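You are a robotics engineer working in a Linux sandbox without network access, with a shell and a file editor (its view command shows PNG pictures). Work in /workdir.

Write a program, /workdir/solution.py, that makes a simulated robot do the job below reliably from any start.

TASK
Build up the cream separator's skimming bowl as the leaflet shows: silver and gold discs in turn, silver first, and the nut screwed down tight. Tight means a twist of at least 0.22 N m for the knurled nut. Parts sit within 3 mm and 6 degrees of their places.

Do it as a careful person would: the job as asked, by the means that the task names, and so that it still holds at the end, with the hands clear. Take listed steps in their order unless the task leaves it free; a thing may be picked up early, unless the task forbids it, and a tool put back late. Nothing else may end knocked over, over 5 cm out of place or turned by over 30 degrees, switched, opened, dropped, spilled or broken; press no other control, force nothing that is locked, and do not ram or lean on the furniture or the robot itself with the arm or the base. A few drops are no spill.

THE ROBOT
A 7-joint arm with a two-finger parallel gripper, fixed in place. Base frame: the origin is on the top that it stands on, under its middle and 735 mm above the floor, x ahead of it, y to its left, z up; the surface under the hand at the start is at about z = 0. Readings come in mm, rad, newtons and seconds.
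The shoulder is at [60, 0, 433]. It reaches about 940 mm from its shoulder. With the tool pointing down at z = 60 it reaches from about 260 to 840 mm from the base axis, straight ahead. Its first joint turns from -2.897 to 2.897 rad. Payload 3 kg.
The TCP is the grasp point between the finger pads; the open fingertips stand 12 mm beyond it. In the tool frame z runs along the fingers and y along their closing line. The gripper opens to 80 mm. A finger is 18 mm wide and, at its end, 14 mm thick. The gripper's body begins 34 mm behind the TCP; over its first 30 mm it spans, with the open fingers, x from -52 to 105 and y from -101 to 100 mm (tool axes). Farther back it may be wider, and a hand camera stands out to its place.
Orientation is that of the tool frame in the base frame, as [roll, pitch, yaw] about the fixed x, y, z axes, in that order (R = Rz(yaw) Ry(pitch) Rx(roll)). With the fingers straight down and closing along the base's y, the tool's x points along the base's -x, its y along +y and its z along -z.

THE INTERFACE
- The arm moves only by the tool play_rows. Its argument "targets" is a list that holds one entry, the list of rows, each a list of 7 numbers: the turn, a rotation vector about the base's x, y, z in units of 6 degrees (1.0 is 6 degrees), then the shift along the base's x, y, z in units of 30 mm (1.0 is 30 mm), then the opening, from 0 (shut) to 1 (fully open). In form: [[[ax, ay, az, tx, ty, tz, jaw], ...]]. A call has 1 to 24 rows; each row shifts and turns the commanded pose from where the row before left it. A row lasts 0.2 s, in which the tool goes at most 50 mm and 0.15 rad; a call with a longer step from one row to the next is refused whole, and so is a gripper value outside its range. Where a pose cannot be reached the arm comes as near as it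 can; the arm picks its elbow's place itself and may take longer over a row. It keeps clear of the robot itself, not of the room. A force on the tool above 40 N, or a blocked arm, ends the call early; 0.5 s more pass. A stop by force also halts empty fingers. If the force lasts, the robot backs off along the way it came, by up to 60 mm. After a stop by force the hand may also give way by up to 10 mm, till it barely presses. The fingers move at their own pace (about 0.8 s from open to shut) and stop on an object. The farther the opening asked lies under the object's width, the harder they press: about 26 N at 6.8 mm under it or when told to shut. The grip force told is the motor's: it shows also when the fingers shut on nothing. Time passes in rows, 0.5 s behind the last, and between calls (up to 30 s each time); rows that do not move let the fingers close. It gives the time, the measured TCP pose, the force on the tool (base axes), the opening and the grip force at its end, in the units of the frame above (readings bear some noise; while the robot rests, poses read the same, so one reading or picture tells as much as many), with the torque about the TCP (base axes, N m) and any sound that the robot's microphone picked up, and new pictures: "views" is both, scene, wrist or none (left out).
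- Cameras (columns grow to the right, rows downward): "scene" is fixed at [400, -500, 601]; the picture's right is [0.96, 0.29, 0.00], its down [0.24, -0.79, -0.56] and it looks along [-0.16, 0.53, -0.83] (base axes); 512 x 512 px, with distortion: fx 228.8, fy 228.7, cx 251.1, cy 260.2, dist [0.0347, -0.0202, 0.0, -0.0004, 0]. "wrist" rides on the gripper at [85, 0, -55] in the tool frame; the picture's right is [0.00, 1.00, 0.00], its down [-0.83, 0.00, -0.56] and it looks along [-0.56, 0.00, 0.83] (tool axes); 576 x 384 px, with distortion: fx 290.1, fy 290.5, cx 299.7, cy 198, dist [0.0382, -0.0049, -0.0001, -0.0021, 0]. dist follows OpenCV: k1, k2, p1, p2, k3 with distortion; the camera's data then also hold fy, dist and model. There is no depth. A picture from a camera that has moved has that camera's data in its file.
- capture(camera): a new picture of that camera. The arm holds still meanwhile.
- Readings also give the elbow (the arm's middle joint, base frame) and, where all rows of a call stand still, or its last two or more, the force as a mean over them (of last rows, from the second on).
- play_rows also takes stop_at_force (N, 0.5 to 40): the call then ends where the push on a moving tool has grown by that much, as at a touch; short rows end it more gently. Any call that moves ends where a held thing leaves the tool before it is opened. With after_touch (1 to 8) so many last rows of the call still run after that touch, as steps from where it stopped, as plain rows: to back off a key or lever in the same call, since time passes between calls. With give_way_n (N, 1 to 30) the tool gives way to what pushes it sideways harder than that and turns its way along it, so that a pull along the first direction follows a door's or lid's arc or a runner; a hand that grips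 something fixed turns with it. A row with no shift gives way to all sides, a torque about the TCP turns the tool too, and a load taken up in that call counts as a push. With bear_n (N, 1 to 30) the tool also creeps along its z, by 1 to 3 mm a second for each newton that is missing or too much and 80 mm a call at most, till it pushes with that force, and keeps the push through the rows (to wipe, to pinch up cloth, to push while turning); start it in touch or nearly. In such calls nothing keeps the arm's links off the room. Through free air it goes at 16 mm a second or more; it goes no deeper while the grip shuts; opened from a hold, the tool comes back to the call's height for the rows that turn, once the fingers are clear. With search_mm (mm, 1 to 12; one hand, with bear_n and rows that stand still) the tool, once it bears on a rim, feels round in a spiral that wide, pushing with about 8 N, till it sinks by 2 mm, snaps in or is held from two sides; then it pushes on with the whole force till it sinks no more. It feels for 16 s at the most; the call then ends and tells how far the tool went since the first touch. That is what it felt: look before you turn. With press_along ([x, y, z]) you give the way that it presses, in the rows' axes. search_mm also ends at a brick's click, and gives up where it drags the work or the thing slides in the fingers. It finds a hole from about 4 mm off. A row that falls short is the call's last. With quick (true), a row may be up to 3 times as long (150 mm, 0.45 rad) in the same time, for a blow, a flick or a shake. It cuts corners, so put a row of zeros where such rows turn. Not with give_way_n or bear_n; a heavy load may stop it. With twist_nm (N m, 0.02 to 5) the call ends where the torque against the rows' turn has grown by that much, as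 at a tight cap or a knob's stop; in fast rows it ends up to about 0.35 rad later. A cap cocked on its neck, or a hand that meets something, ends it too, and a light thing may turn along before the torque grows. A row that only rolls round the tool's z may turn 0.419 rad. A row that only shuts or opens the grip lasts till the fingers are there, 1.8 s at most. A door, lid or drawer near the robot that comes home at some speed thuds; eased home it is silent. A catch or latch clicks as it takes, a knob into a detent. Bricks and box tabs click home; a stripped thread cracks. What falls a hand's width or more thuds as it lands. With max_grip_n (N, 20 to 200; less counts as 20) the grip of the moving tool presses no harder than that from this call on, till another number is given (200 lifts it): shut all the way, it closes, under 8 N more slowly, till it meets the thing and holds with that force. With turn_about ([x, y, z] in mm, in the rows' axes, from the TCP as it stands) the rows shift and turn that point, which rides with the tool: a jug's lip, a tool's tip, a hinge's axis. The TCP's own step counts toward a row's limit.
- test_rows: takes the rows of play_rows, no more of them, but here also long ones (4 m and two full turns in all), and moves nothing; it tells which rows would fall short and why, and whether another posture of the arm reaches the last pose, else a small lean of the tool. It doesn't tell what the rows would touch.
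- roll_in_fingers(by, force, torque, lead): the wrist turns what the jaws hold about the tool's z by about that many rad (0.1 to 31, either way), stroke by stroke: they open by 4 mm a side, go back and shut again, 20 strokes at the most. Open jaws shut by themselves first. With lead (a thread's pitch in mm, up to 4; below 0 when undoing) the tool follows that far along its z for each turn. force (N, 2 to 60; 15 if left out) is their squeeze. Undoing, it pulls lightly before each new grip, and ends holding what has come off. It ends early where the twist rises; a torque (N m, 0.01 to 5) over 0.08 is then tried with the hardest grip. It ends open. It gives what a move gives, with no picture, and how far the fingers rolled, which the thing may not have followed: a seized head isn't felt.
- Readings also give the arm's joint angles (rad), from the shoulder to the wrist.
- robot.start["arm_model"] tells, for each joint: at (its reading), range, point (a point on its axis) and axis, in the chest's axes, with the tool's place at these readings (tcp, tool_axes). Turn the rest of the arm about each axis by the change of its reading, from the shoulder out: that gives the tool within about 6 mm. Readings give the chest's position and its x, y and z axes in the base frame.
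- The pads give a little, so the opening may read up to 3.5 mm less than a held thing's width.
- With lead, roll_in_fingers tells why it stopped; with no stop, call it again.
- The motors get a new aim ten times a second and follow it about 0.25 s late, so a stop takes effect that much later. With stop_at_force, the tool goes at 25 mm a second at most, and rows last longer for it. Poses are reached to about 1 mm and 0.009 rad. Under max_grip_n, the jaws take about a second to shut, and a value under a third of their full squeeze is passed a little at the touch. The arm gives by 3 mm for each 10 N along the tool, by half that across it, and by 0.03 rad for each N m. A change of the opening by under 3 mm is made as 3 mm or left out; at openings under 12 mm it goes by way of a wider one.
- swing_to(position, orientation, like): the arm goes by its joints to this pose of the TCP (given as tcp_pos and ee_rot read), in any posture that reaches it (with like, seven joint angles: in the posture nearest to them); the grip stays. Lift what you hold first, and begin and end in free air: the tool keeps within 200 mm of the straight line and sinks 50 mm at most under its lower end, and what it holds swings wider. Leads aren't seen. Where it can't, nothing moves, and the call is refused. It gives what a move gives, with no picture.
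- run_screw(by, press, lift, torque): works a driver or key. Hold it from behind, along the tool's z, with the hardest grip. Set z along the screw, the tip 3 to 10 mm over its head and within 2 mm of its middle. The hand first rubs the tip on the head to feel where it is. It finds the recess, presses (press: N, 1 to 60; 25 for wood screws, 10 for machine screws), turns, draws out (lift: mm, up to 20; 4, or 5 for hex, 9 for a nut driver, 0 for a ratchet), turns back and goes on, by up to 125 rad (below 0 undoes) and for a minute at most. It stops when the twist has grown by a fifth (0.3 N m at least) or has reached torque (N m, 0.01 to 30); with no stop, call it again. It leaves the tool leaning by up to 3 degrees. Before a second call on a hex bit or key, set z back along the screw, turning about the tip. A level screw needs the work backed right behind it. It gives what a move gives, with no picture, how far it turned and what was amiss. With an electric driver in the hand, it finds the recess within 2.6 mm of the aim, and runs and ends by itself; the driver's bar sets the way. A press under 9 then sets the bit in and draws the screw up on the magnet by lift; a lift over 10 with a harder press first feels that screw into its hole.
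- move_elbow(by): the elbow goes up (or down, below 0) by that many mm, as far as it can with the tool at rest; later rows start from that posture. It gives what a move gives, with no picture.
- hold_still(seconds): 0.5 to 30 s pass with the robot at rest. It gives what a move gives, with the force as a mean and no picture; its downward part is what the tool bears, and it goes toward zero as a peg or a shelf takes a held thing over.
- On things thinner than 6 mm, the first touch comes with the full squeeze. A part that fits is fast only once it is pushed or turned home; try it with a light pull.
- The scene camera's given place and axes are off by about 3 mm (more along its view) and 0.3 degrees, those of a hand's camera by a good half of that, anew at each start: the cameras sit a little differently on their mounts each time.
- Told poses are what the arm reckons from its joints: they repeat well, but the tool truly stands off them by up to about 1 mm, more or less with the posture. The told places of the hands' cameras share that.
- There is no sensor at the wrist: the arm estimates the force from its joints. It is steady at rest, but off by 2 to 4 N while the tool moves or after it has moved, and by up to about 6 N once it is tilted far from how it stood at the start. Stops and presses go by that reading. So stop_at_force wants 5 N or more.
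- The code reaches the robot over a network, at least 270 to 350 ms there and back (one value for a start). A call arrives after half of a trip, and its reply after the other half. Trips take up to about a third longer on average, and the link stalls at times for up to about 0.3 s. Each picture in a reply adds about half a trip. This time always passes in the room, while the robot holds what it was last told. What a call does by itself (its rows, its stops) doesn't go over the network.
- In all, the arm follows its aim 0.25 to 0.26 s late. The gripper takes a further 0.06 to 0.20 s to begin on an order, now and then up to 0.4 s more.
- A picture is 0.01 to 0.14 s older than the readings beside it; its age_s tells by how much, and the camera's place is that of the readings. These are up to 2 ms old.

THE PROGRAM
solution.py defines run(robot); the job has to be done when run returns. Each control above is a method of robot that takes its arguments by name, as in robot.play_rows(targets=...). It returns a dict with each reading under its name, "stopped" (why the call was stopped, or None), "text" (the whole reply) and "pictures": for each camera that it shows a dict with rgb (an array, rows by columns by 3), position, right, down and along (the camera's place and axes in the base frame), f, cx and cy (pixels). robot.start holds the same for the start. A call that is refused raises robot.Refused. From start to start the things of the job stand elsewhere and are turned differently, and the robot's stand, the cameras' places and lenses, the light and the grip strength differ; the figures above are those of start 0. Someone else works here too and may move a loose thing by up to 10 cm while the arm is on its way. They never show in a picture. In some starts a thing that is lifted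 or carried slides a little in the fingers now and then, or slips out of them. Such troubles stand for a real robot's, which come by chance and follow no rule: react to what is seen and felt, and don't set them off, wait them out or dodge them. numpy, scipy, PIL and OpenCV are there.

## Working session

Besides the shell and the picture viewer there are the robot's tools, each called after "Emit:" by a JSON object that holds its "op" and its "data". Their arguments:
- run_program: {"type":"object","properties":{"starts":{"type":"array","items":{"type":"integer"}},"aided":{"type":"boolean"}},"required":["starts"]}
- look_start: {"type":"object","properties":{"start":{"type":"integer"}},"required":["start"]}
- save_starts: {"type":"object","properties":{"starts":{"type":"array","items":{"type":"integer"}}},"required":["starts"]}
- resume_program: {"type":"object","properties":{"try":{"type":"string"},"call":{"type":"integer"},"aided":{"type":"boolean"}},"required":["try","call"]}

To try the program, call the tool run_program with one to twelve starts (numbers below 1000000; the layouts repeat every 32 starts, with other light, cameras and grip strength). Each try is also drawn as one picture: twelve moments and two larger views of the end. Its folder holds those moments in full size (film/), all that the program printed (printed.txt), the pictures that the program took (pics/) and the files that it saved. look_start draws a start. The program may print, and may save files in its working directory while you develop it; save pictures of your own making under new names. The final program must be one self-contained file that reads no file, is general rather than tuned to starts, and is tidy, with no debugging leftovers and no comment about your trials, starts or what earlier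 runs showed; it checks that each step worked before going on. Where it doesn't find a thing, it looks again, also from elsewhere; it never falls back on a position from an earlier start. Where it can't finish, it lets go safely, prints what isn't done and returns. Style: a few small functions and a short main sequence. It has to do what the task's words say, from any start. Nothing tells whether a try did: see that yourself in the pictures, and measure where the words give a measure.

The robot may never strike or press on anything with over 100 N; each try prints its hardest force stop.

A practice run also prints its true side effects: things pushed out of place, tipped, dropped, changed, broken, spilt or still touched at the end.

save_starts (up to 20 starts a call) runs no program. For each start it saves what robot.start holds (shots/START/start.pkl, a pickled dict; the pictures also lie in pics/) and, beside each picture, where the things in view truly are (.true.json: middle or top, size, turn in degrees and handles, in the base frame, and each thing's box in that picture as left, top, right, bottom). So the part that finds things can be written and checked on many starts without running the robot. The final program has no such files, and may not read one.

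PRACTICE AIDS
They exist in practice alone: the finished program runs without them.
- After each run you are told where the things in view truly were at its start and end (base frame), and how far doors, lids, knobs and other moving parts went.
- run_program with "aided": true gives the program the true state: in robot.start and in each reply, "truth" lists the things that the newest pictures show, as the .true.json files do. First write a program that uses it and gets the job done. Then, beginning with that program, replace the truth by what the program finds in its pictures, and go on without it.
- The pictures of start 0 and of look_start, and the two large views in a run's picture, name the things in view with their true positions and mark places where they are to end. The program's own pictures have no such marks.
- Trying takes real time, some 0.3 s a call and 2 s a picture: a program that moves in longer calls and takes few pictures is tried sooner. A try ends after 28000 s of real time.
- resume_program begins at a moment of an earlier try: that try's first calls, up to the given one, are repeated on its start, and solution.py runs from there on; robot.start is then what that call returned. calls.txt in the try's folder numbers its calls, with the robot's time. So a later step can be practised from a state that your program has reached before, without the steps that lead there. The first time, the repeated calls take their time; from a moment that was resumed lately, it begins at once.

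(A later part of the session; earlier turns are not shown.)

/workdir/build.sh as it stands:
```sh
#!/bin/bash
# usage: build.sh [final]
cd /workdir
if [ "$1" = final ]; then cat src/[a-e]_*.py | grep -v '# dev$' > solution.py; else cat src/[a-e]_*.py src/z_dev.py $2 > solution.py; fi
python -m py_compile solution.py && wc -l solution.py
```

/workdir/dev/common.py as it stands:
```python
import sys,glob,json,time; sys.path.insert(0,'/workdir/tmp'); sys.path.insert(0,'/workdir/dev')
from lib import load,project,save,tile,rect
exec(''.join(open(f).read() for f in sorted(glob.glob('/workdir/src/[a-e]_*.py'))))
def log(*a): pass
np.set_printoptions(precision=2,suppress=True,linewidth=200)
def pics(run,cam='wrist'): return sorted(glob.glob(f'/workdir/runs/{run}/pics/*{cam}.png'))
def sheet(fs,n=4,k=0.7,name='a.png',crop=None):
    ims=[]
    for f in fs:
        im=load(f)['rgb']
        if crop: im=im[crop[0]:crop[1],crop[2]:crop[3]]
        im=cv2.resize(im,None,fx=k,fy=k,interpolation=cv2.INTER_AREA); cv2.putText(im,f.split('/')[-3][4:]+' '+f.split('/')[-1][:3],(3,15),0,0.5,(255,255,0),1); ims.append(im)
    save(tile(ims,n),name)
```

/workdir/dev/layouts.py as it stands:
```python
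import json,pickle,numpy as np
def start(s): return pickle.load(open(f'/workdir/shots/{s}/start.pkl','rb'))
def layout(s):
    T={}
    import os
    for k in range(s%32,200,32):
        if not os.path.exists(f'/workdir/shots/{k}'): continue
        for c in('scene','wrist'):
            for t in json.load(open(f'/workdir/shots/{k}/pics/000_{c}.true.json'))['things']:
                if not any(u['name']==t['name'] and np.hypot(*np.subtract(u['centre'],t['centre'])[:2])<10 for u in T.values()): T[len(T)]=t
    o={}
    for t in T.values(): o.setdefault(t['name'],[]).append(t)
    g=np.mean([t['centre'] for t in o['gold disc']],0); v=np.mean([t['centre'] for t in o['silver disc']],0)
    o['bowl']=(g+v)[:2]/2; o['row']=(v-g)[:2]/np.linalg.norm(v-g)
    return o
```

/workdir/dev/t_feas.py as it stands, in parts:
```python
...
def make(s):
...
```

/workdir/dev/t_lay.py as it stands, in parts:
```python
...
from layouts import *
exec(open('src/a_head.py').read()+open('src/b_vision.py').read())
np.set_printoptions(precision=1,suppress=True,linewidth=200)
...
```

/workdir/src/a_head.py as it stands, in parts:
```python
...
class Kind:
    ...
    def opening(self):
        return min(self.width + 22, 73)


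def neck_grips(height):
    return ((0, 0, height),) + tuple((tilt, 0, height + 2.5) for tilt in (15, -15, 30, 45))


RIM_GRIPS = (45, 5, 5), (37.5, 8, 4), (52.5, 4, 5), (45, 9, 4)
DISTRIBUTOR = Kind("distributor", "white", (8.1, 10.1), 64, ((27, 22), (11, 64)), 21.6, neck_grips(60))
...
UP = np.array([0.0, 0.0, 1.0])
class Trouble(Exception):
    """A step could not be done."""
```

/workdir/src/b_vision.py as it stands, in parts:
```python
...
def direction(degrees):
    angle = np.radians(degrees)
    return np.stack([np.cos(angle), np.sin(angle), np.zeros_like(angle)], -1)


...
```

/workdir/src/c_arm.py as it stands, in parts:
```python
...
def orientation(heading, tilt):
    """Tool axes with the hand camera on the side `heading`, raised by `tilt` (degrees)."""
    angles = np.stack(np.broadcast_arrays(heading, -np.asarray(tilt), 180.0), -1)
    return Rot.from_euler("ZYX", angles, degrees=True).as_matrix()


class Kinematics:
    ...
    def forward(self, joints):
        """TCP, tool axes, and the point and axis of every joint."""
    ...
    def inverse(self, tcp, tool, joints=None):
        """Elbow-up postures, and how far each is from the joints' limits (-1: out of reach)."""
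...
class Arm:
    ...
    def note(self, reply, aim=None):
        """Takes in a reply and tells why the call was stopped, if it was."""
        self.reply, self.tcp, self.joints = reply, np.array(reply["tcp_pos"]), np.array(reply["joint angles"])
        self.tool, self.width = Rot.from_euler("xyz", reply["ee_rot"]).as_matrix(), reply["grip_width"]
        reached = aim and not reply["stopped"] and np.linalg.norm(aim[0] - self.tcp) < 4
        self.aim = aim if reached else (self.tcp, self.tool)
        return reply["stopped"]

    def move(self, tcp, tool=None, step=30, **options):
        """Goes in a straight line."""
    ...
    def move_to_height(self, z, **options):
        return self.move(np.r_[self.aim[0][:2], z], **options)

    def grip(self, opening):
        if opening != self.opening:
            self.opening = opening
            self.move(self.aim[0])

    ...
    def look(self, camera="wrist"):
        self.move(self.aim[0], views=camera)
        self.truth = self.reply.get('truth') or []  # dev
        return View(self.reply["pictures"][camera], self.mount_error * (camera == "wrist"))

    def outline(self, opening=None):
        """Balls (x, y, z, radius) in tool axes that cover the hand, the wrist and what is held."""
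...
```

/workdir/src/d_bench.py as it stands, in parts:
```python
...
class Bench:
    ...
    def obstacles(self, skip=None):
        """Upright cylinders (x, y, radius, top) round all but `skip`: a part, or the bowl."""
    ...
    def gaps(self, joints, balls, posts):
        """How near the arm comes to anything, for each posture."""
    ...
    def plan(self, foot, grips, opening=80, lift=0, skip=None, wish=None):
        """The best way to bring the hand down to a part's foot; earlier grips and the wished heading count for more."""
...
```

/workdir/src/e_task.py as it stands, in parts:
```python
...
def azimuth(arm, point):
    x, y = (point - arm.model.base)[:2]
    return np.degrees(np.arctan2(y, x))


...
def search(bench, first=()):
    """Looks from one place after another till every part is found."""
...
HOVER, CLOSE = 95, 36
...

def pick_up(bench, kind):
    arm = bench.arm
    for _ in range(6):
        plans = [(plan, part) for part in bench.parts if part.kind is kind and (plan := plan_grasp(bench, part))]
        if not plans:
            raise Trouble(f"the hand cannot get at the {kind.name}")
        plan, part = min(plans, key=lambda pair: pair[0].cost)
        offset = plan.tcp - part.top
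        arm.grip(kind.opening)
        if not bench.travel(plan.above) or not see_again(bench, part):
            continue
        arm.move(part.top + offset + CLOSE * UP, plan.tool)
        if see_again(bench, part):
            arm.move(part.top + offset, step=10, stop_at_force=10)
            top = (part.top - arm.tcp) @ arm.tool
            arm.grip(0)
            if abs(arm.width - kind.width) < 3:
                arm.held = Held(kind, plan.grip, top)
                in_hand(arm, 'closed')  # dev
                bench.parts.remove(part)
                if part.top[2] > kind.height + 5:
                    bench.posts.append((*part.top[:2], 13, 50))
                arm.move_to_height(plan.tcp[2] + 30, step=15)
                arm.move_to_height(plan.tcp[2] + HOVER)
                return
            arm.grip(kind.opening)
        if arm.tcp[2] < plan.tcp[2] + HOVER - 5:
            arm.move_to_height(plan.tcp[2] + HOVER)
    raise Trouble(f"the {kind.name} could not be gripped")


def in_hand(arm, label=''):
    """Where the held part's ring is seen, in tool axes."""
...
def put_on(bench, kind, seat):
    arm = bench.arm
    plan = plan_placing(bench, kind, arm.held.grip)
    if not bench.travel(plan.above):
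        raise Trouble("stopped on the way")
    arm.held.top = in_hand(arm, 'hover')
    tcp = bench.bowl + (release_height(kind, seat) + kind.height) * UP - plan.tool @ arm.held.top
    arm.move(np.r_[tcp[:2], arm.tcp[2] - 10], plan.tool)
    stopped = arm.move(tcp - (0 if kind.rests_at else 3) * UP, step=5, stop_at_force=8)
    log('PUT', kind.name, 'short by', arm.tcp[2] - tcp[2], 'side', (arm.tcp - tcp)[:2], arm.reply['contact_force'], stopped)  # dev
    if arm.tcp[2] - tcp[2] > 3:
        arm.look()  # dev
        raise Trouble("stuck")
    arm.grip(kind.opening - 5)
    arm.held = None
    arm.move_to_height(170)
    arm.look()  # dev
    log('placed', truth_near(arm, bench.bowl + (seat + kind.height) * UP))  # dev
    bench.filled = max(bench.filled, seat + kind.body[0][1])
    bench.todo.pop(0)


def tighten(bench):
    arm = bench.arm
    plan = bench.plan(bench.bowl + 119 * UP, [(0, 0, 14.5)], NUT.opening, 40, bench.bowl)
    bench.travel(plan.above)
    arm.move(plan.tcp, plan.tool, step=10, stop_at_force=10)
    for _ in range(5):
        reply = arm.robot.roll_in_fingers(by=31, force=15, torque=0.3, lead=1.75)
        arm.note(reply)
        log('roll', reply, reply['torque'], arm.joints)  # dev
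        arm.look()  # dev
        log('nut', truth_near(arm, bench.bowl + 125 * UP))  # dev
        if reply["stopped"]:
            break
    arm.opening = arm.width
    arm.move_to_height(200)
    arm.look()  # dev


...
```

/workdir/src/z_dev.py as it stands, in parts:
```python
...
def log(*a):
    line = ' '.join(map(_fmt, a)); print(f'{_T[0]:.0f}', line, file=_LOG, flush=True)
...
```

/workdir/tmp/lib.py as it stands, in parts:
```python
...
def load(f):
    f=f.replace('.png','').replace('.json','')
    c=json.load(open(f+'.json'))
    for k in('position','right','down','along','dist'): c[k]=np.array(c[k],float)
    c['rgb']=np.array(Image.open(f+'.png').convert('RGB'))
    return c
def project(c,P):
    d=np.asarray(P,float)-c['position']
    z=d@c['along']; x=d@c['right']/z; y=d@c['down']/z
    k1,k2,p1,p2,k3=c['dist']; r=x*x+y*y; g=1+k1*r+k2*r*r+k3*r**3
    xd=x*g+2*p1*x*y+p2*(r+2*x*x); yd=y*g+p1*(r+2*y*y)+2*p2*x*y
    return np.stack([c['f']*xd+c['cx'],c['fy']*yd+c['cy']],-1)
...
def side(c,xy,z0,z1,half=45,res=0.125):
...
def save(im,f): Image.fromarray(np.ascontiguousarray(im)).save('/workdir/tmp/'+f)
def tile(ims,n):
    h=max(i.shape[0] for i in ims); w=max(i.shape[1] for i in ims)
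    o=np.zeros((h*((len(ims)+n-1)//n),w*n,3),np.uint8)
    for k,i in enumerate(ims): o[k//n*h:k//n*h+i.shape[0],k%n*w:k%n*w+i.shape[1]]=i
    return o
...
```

```bash
cd /workdir && grep "fixtures\|stock\|calib" runs/016_start1/log.txt | cut -c1-420; cat > dev/t_far.py <<'E'
import sys; sys.path.insert(0,'/workdir/dev')
from t_feas import *
def why(b,part,grips,lift=HOVER):
    self=b; foot=part.top-part.kind.height*UP
    heading, choice = (a.ravel() for a in np.meshgrid(np.arange(0, 360, 7.5), np.arange(len(grips))))
    tilt, ahead, height = np.array(grips, float)[choice].T
    tcp, tool = foot - ahead[:, None] * direction(heading) + height[:, None] * UP, orientation(heading, tilt)
    low, spare = self.arm.model.inverse(tcp, tool)
    high, sa = self.arm.model.inverse(tcp + lift * UP, tool, low)
    balls, posts = self.arm.outline(part.kind.opening), self.obstacles(part)
    gap = np.min([self.gaps(j, balls, posts) for j in (low, (low + high) / 2, high)], 0)
    print(part.kind.name,part.top,'az',azimuth(b.arm,part.top))
    ok=np.where(np.minimum(spare,sa)>-1)[0]
    ok=ok[np.argsort(-np.minimum(gap[ok],10)-np.minimum(np.minimum(spare,sa)[ok],0.1)*100)][:6]
    for i in ok: print('  ',grips[choice[i]],heading[i],'spare %.2f %.2f gap %.1f'%(spare[i],sa[i],gap[i]),low[i])
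if __name__=='__main__':
  for s,xy in((1,(325,775)),(1,(187,113)),(2,(375,635)),(15,(212,106)),(19,(636,601)),(26,(778,460)),(31,(849,318))):
    b=make(s); part=min(b.parts,key=lambda p:np.linalg.norm(p.top[:2]-xy))
    for p in list(b.parts):
        if p is not part and p.kind is part.kind: b.parts.remove(p); b.posts.append((*p.top[:2],13,50))
    print('start',s,[(p.kind.name[:4],p.top[:2].tolist()) for p in b.parts if p is not part and np.linalg.norm(p.top-part.top)<200]); why(b,part,part.kind.grips)
E
python dev/t_far.py
```

```text
16 fixtures [278.7 479.61 0.0] 88.42 (467.34 587.91 93.98) [[-1.0 0.03 -0.0 -705.36]] [618.7 -140.39 50.0]
27 fixtures [276.86 480.64 0.0] 88.31 (466.01 587.83 94.54) [[-1.0 0.03 -0.0 -702.56]] [616.86 -139.36 50.0]
53 calibrated 8 [279.57 480.91 0.18 -0.83 -1.65] [-0.14 0.21 -0.11] -0.75 rms 0.38
53 stock ((silv [324.62 775.87]) (silv [234.56 775.82]) (silv [324.61 685.7]) (silv [234.51 686.68]) (top  [137.15 401.55]) (gold [234.33 185.36]) (gold [234.27 275.62]) (hood [391.76 585.55]) (dist [386.32 472.83]) (gold [324.41 185.42]) (gold [324.64 275.4]) (nut [186.74 113.07]))
start 1 []
silver disc [325. 775.  46.] az 71.12262151903852
   (37.5, 8, 4) 120.0 spare 0.26 0.56 gap 9.4 [1.18 1.46 0.   0.82 0.93 0.65 1.52]
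   (37.5, 8, 4) 127.5 spare 0.18 0.51 gap 7.5 [1.15 1.55 0.   0.65 0.85 0.79 1.5 ]
   (45, 5, 5) 120.0 spare 0.26 0.55 gap 7.5 [1.17 1.47 0.   0.82 1.15 0.67 1.34]
   (45, 5, 5) 127.5 spare 0.17 0.51 gap 5.7 [1.14 1.56 0.   0.65 1.04 0.81 1.35]
   (45, 9, 4) 120.0 spare 0.27 0.56 gap 5.6 [1.17 1.46 0.   0.84 1.16 0.66 1.32]
   (37.5, 8, 4) 112.5 spare 0.31 0.49 gap 4.6 [1.21 1.42 0.   0.91 0.99 0.52 1.57]
start 1 [('gold', [235.0, 275.0]), ('gold', [235.0, 185.0]), ('gold', [325.0, 185.0])]
nut [187. 113.  17.] az 41.66152945623565
   (45, 0, 17.5) 142.5 spare 0.33 0.09 gap -1.4 [ 0.38  0.74  0.    2.71  1.35  0.67 -0.43]
   (45, 0, 17.5) 150.0 spare 0.34 0.10 gap -2.8 [ 0.42  0.73  0.    2.7   1.24  0.65 -0.39]
   (45, 0, 17.5) 202.5 spare 0.36 0.19 gap -3.6 [ 0.66  0.71  0.    2.68  0.36  0.55 -0.12]
   (45, 0, 17.5) 195.0 spare 0.36 0.18 gap -6.2 [ 0.63  0.71  0.    2.68  0.5   0.56 -0.17]
   (45, 0, 17.5) 135.0 spare 0.32 0.07 gap -4.6 [ 0.34  0.74  0.    2.72  1.46  0.7  -0.46]
   (45, 0, 17.5) 210.0 spare 0.36 0.20 gap -7.9 [ 0.69  0.71  0.    2.68  0.22  0.54 -0.08]
start 2 [('top ', [251.0, 538.0]), ('hood', [394.0, 534.0])]
silver disc [375. 635.  46.] az 63.61569200733104
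   (37.5, 8, 4) 315.0 spare 0.28 0.56 gap 0.9 [ 1.26  1.45  0.    0.75 -0.59  1.33 -0.83]
   (37.5, 8, 4) 337.5 spare 0.51 0.74 gap -1.8 [ 1.25  1.22  0.    1.21 -0.83  0.96 -0.92]
   (37.5, 8, 4) 330.0 spare 0.45 0.69 gap -1.8 [ 1.26  1.28  0.    1.1  -0.75  1.07 -0.89]
   (37.5, 8, 4) 322.5 spare 0.38 0.63 gap -1.8 [ 1.26  1.35  0.    0.95 -0.67  1.19 -0.86]
   (37.5, 8, 4) 345.0 spare 0.55 0.78 gap -3.8 [ 1.23  1.18  0.    1.3  -0.93  0.86 -0.95]
   (45, 5, 5) 330.0 spare 0.39 0.64 gap -5.7 [ 1.28  1.34  0.    1.01 -0.83  1.19 -0.85]
start 15 [('hood', [184.0, 230.0])]
silver disc [212. 106.  46.] az 34.90839528120583
   (37.5, 8, 4) 180.0 spare 0.31 0.13 gap 1.1 [ 0.53  0.63  0.    2.72  0.72  0.48 -0.23]
   (45, 5, 5) 180.0 spare 0.37 0.21 gap -1.7 [ 0.46  0.66  0.    2.67  0.56  0.62 -0.14]
   (37.5, 8, 4) 195.0 spare 0.31 0.15 gap -1.8 [ 0.57  0.63  0.    2.73  0.44  0.45 -0.15]
   (37.5, 8, 4) 172.5 spare 0.31 0.12 gap -1.8 [ 0.5   0.63  0.    2.72  0.86  0.49 -0.27]
   (37.5, 8, 4) 187.5 spare 0.31 0.14 gap -1.8 [ 0.55  0.63  0.    2.73  0.58  0.47 -0.19]
   (37.5, 8, 4) 165.0 spare 0.31 0.11 gap -1.8 [ 0.47  0.64  0.    2.72  0.99  0.51 -0.3 ]
start 19 [('hood', [690.0, 431.0])]
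silver disc [636. 601.  46.] az 46.2215666941444
   (37.5, 8, 4) 90.0 spare 0.19 0.45 gap 1.1 [0.76 1.53 0.   0.71 0.88 0.61 1.66]
   (37.5, 8, 4) 0.0 spare 0.17 0.51 gap 0.5 [ 0.87  1.56  0.    0.65 -0.86  0.66 -1.65]
   (45, 5, 5) 90.0 spare 0.19 0.52 gap -1.7 [0.75 1.53 0.   0.72 1.13 0.61 1.45]
   (37.5, 8, 4) 7.5 spare 0.23 0.54 gap -1.8 [ 0.84  1.5   0.    0.78 -0.92  0.52 -1.7 ]
   (37.5, 8, 4) 15.0 spare 0.26 0.55 gap -1.8 [ 0.81  1.47  0.    0.85 -0.95  0.4  -1.78]
   (37.5, 8, 4) 22.5 spare 0.27 0.56 gap -1.8 [ 0.79  1.46  0.    0.89 -0.93  0.3  -1.91]
start 26 []
silver disc [778. 460.  46.] az 32.64844084996981
   (37.5, 8, 4) 22.5 spare 0.14 0.49 gap -1.8 [ 0.55  1.59  0.    0.72 -0.47  0.21 -2.56]
   (37.5, 8, 4) 15.0 spare 0.13 0.48 gap -1.8 [ 0.56  1.6   0.    0.66 -0.64  0.3  -2.29]
   (37.5, 8, 4) 7.5 spare 0.10 0.48 gap -1.8 [ 0.58  1.63  0.    0.58 -0.71  0.41 -2.11]
   (37.5, 8, 4) 30.0 spare 0.15 0.49 gap -3.4 [ 0.56  1.58  0.    0.75 -0.15  0.15 -2.97]
   (45, 9, 4) 22.5 spare 0.10 0.46 gap -6.5 [ 0.51  1.63  0.    0.67 -0.89  0.11 -2.17]
   (45, 9, 4) 15.0 spare 0.12 0.47 gap -6.7 [ 0.53  1.61  0.    0.65 -1.05  0.22 -1.91]
start 31 []
silver disc [849. 318.  46.] az 21.957743081604512
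   (37.5, 8, 4) 0.0 spare 0.14 0.49 gap 1.1 [ 0.38  1.59  0.    0.67 -0.72  0.35 -2.14]
   (45, 5, 5) 0.0 spare 0.11 0.47 gap -1.7 [ 0.36  1.62  0.    0.63 -1.06  0.29 -1.84]
   (37.5, 8, 4) 7.5 spare 0.15 0.49 gap -1.8 [ 0.36  1.57  0.    0.72 -0.61  0.25 -2.36]
   (37.5, 8, 4) 15.0 spare 0.16 0.50 gap -1.8 [ 0.36  1.57  0.    0.77 -0.38  0.17 -2.69]
   (37.5, 8, 4) 22.5 spare 0.17 0.46 gap -1.8 [ 0.39  1.56  0.    0.79  0.03  0.13 -3.18]
   (37.5, 8, 4) 352.5 spare 0.10 0.48 gap -1.8 [ 0.4   1.63  0.    0.57 -0.75  0.47 -2.01]
```

```bash
cd /workdir && cat > tmp/t.py <<'E'
exec(open('/workdir/dev/common.py').read())
from lib import side
fs=pics('016_start8'); 
best=[]
for f in fs[25:]:
    c=load(f)
    for xy in((285,585),(285,175)):
        d=np.array([*xy,30])-c['position']; uv=project(c,[*xy,30])
        if d@c['along']>0 and 40<uv[0]<540 and 40<uv[1]<340: best.append((np.linalg.norm(d)*(1+2*abs(d[2])/np.linalg.norm(d)),f,xy,np.degrees(np.arcsin(-d[2]/np.linalg.norm(d)))))
best.sort()
ims=[side(load(f),xy,-10,70,half=30,res=0.2) for _,f,xy,_ in best[:4]]
print(best[:4]); save(tile(ims,4),'a.png')
E
python tmp/t.py
```

```text
[(np.float64(330.75965633584644), '/workdir/runs/016_start8/pics/204_wrist.png', (285, 175), np.float64(50.232161693431)), (np.float64(331.3249022878568), '/workdir/runs/016_start8/pics/144_wrist.png', (285, 585), np.float64(49.76435057664773)), (np.float64(332.16870815861535), '/workdir/runs/016_start8/pics/102_wrist.png', (285, 585), np.float64(50.012872506181296)), (np.float64(432.72476385618813), '/workdir/runs/016_start8/pics/099_wrist.png', (285, 585), np.float64(58.34365673552029))]
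```

View /workdir/tmp/a.png

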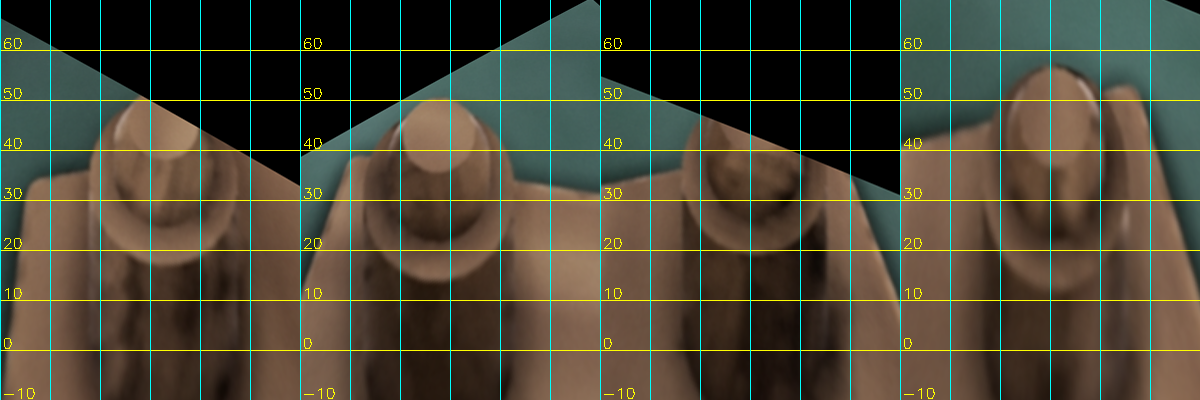

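```bash
cd /workdir && cat > dev/t_far.py <<'E'
import sys; sys.path.insert(0,'/workdir/dev')
from t_feas import *
def culprit(self,joints,balls,posts):
    tcp, tool, points, _ = self.arm.model.forward(joints)
    links = np.stack([points[:, 5], 0.7 * points[:, 5] + 0.3 * points[:, 3], points[:, 3]], 1)
    centres = np.concatenate([tcp[:, None] + balls[:, :3] @ tool.transpose(0, 2, 1), links], 1)
    side = np.linalg.norm(centres[:, :, None, :2] - posts[:, :2], axis=-1) - posts[:, 2]
    over = centres[:, :, None, 2] - posts[:, 3]
    gap = np.where((side > 0) & (over > 0), np.hypot(side, over), np.maximum(side, over))
    gap=np.concatenate([gap]+[(centres @ planes[:, :3].T - planes[:, 3]).max(-1)[...,None] for planes in self.solids],-1)-np.r_[balls[:, 3], 75, 70, 70][:,None]
    j,i,k=np.unravel_index(gap.argmin(),gap.shape)
    return j,(balls[i] if i<len(balls) else f'link{i-len(balls)}'),(posts[k] if k<len(posts) else ['leaf','wall','plate','holder','board','board','table','tin'][k-len(posts)])
def why(b,part,grips,lift=HOVER):
    self=b; foot=part.top-part.kind.height*UP
    heading, choice = (a.ravel() for a in np.meshgrid(np.arange(0, 360, 7.5), np.arange(len(grips))))
    tilt, ahead, height = np.array(grips, float)[choice].T
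    tcp, tool = foot - ahead[:, None] * direction(heading) + height[:, None] * UP, orientation(heading, tilt)
    low, spare = self.arm.model.inverse(tcp, tool)
    high, sa = self.arm.model.inverse(tcp + lift * UP, tool, low)
    balls, posts = self.arm.outline(part.kind.opening), self.obstacles(part)
    gap = np.min([self.gaps(j, balls, posts) for j in (low, (low + high) / 2, high)], 0)
    print(part.kind.name,part.top,'az',azimuth(b.arm,part.top))
    ok=np.where(np.minimum(spare,sa)>-1)[0]
    ok=ok[np.argsort(-np.minimum(gap[ok],15)-np.minimum(np.minimum(spare,sa)[ok],0.06)*100)][:4]
    for i in ok: print('  ',grips[choice[i]],heading[i],'spare %.2f %.2f gap %.1f'%(spare[i],sa[i],gap[i]),low[i],*culprit(b,np.array([low[i],(low[i]+high[i])/2,high[i]]),balls,posts))
if __name__=='__main__':
  for s,xy in((1,(187,113)),(2,(375,635)),(15,(212,106)),(19,(636,601)),(26,(778,460)),(31,(849,318))):
    b=make(s); part=min(b.parts,key=lambda p:np.linalg.norm(p.top[:2]-xy))
    for p in list(b.parts):
        if p is not part and p.kind.rests_at: b.parts.remove(p); b.posts+=[(*p.top[:2],10,47),(*p.top[:2],14.5,36)]
    print('start',s,[(p.kind.name[:4],p.top[:2].tolist()) for p in b.parts if p is not part and np.linalg.norm(p.top-part.top)<200])
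    why(b,part,part.kind.grips+(((30,14,5),(37.5,9,7)) if part.kind.rests_at else tuple((t,0,17.5) for t in(22.5,37.5,52.5,60))))
E
python dev/t_far.py
```

```text
start 1 []
nut [187. 113.  17.] az 41.66152945623565
   (45, 0, 17.5) 210.0 spare 0.36 0.20 gap 2.9 [ 0.69  0.71  0.    2.68  0.22  0.54 -0.08] 0 [  0.  26. -72.  26.] [235. 185.  10.  47.]
   (60, 0, 17.5) 142.5 spare 0.43 0.21 gap 2.3 [ 0.19  0.83  0.    2.61  1.02  0.87 -0.29] 0 [-43.  -7. -54.  11.] table
   (60, 0, 17.5) 150.0 spare 0.45 0.24 gap 2.3 [ 0.24  0.82  0.    2.59  0.91  0.86 -0.25] 0 [-43.  -7. -54.  11.] table
   (52.5, 0, 17.5) 150.0 spare 0.38 0.17 gap 2.2 [ 0.32  0.77  0.    2.65  1.06  0.75 -0.31] 0 [ 3.   34.35  6.    7.  ] board
start 2 [('top ', [251.0, 538.0]), ('hood', [394.0, 534.0])]
silver disc [375. 635.  46.] az 63.61569200733104
   (30, 14, 5) 315.0 spare 0.39 0.63 gap 8.5 [ 1.24  1.34  0.    0.93 -0.51  1.17 -0.84] 0 [-11. -63. -44.  10.] [375. 725.  10.  47.]
   (37.5, 9, 7) 315.0 spare 0.29 0.57 gap 6.9 [ 1.26  1.44  0.    0.76 -0.59  1.33 -0.83] 0 [-11.  63. -44.  10.] [285. 635.  10.  47.]
   (30, 14, 5) 337.5 spare 0.54 0.77 gap 6.8 [ 1.22  1.19  0.    1.26 -0.72  0.86 -1.  ] 0 [-11. -77. -44.  10.] [375. 725.  10.  47.]
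   (30, 14, 5) 307.5 spare 0.29 0.57 gap 6.6 [ 1.23  1.43  0.    0.75 -0.45  1.29 -0.79] 0 [-11.  77. -44.  10.] [285. 635.  10.  47.]
start 15 [('hood', [184.0, 230.0])]
silver disc [212. 106.  46.] az 34.90839528120583
   (30, 14, 5) 180.0 spare 0.28 0.07 gap 8.7 [ 0.61  0.61  0.    2.76  0.96  0.36 -0.38] 0 [-11. -63. -44.  10.] [276.  42.  10.  47.]
   (37.5, 9, 7) 180.0 spare 0.31 0.13 gap 7.1 [ 0.52  0.62  0.    2.73  0.71  0.48 -0.22] 0 [-11.  63. -44.  10.] [276. 170.  10.  47.]
   (30, 14, 5) 172.5 spare 0.28 0.06 gap 6.6 [ 0.58  0.62  0.    2.75  1.08  0.38 -0.41] 0 [-11.  77. -44.  10.] [276. 170.  10.  47.]
   (30, 14, 5) 187.5 spare 0.27 0.08 gap 6.6 [ 0.63  0.61  0.    2.77  0.82  0.34 -0.35] 0 [-11. -77. -44.  10.] [276.  42.  10.  47.]
start 19 [('hood', [690.0, 431.0])]
silver disc [636. 601.  46.] az 46.2215666941444
   (30, 14, 5) 90.0 spare 0.20 0.25 gap 8.6 [0.75 1.52 0.   0.7  0.65 0.65 1.85] 0 [-11. -63. -44.  10.] [573. 537.  10.  47.]
   (30, 14, 5) 0.0 spare 0.17 0.51 gap 8.2 [ 0.87  1.55  0.    0.64 -0.64  0.69 -1.83] 0 [-11.  63. -44.  10.] [573. 537.  10.  47.]
   (37.5, 9, 7) 90.0 spare 0.22 0.45 gap 7.1 [0.76 1.51 0.   0.74 0.89 0.6  1.65] 0 [-11. -63. -44.  10.] [573. 537.  10.  47.]
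   (30, 14, 5) 22.5 spare 0.30 0.58 gap 6.9 [ 0.81  1.43  0.    0.93 -0.6   0.36 -2.2 ] 0 [-11. -77. -44.  10.] [573. 665.  10.  47.]
start 26 []
silver disc [778. 460.  46.] az 32.64844084996981
   (30, 14, 5) 22.5 spare 0.19 0.51 gap 6.7 [ 0.57  1.54  0.    0.75 -0.26  0.35 -2.74] 0 [-11. -77. -44.  10.] [714. 523.  10.  47.]
   (30, 14, 5) 7.5 spare 0.12 0.49 gap 6.7 [ 0.59  1.61  0.    0.58 -0.47  0.52 -2.32] 0 [-11. -77. -44.  10.] [714. 523.  10.  47.]
   (30, 14, 5) 15.0 spare 0.17 0.51 gap 6.6 [ 0.58  1.56  0.    0.69 -0.39  0.41 -2.5 ] 0 [-11. -77. -44.  10.] [714. 523.  10.  47.]
   (37.5, 9, 7) 7.5 spare 0.13 0.49 gap 4.4 [ 0.57  1.6   0.    0.64 -0.74  0.4  -2.08] 0 [-11. -77. -44.  10.] [714. 523.  10.  47.]
start 31 []
silver disc [849. 318.  46.] az 21.957743081604512
   (30, 14, 5) 0.0 spare 0.17 0.51 gap 8.6 [ 0.39  1.56  0.    0.69 -0.46  0.45 -2.37] 0 [-11.  63. -44.  10.] [785. 255.  10.  47.]
   (37.5, 9, 7) 0.0 spare 0.17 0.50 gap 7.1 [ 0.38  1.56  0.    0.71 -0.75  0.33 -2.12] 0 [-11.  63. -44.  10.] [785. 255.  10.  47.]
   (30, 14, 5) 22.5 spare 0.21 0.48 gap 6.8 [ 0.38  1.52  0.    0.81  0.02  0.3  -3.16] 0 [-11. -77. -44.  10.] [785. 382.  10.  47.]
   (30, 14, 5) 352.5 spare 0.11 0.49 gap 6.7 [ 0.41  1.62  0.    0.55 -0.5   0.56 -2.22] 0 [-11.  77. -44.  10.] [785. 255.  10.  47.]
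```

```bash
cd /workdir && python - <<'E'
p='src/a_head.py'; s=open(p).read()
s=s.replace("return min(self.width + 22, 73)","return self.width + 15")
s=s.replace("for tilt in (15, -15, 30, 45))","for tilt in (15, -15, 30, 45, 52.5))")
s=s.replace("RIM_GRIPS = (45, 5, 5), (37.5, 8, 4), (52.5, 4, 5), (45, 9, 4)","RIM_GRIPS = (45, 5, 5), (37.5, 8, 4), (37.5, 9, 7), (30, 14, 5)")
s=s.replace('''    """A step could not be done."""
''','''    """A step could not be done."""


class Slipped(Exception):
    """The part has left the fingers."""
''')
open(p,'w').write(s)
p='src/c_arm.py'; s=open(p).read()
s=s.replace('''        return reply["stopped"]

    def move(''','''        if self.held and self.width < self.held.kind.width - 8:
            self.held = None
            log('SLIPPED', reply)  # dev
            raise Slipped
        return reply["stopped"]

    def move(''',1)
open(p,'w').write(s)
p='src/e_task.py'; s=open(p).read()
s=s.replace("bench.posts.append((*part.top[:2], 13, 50))","bench.posts += [(*part.top[:2], 10, 47), (*part.top[:2], 14.5, 36)]")
s=s.replace('''                in_hand(arm, 'closed')  # dev
''','''                arm.held.top[1] = 0
                arm.held.seen = in_hand(arm, 'closed')
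''')
s=s.replace('''                arm.move_to_height(plan.tcp[2] + HOVER)
                return''','''                arm.move_to_height(plan.tcp[2] + HOVER)
                in_hand(arm, 'lifted')  # dev
                return''')
s=s.replace("arm.held.top = in_hand(arm, 'hover')","""shift = in_hand(arm, 'hover') - arm.held.seen
    if np.linalg.norm(shift) > 1:
        log('SLID', shift)""")
s=s.replace('''    arm.grip(kind.opening - 5)
    arm.held = None
''','''    arm.held = None
    arm.grip(kind.opening - 3)
''')
s=s.replace('''            pick_up(bench, kind)
            put_on(bench, kind, seat)
''','''            try:
                pick_up(bench, kind)
                put_on(bench, kind, seat)
            except Slipped:
                where = arm.tcp
                arm.grip(80)
                arm.move_to_height(max(arm.tcp[2], 170))
                for camera in ('wrist', 'scene'):
                    arm.look(camera)
                    log('LANDED', [(t['centre'], t['tilt'], t['foot_top_z']) for t in arm.truth if kind.name in t['name']])
                search(bench, [where])
''')
s=s.replace('''        tighten(bench)
''','''        pass#tighten(bench)
''')
open(p,'w').write(s)
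E
./build.sh
```

```text
765 solution.py
```

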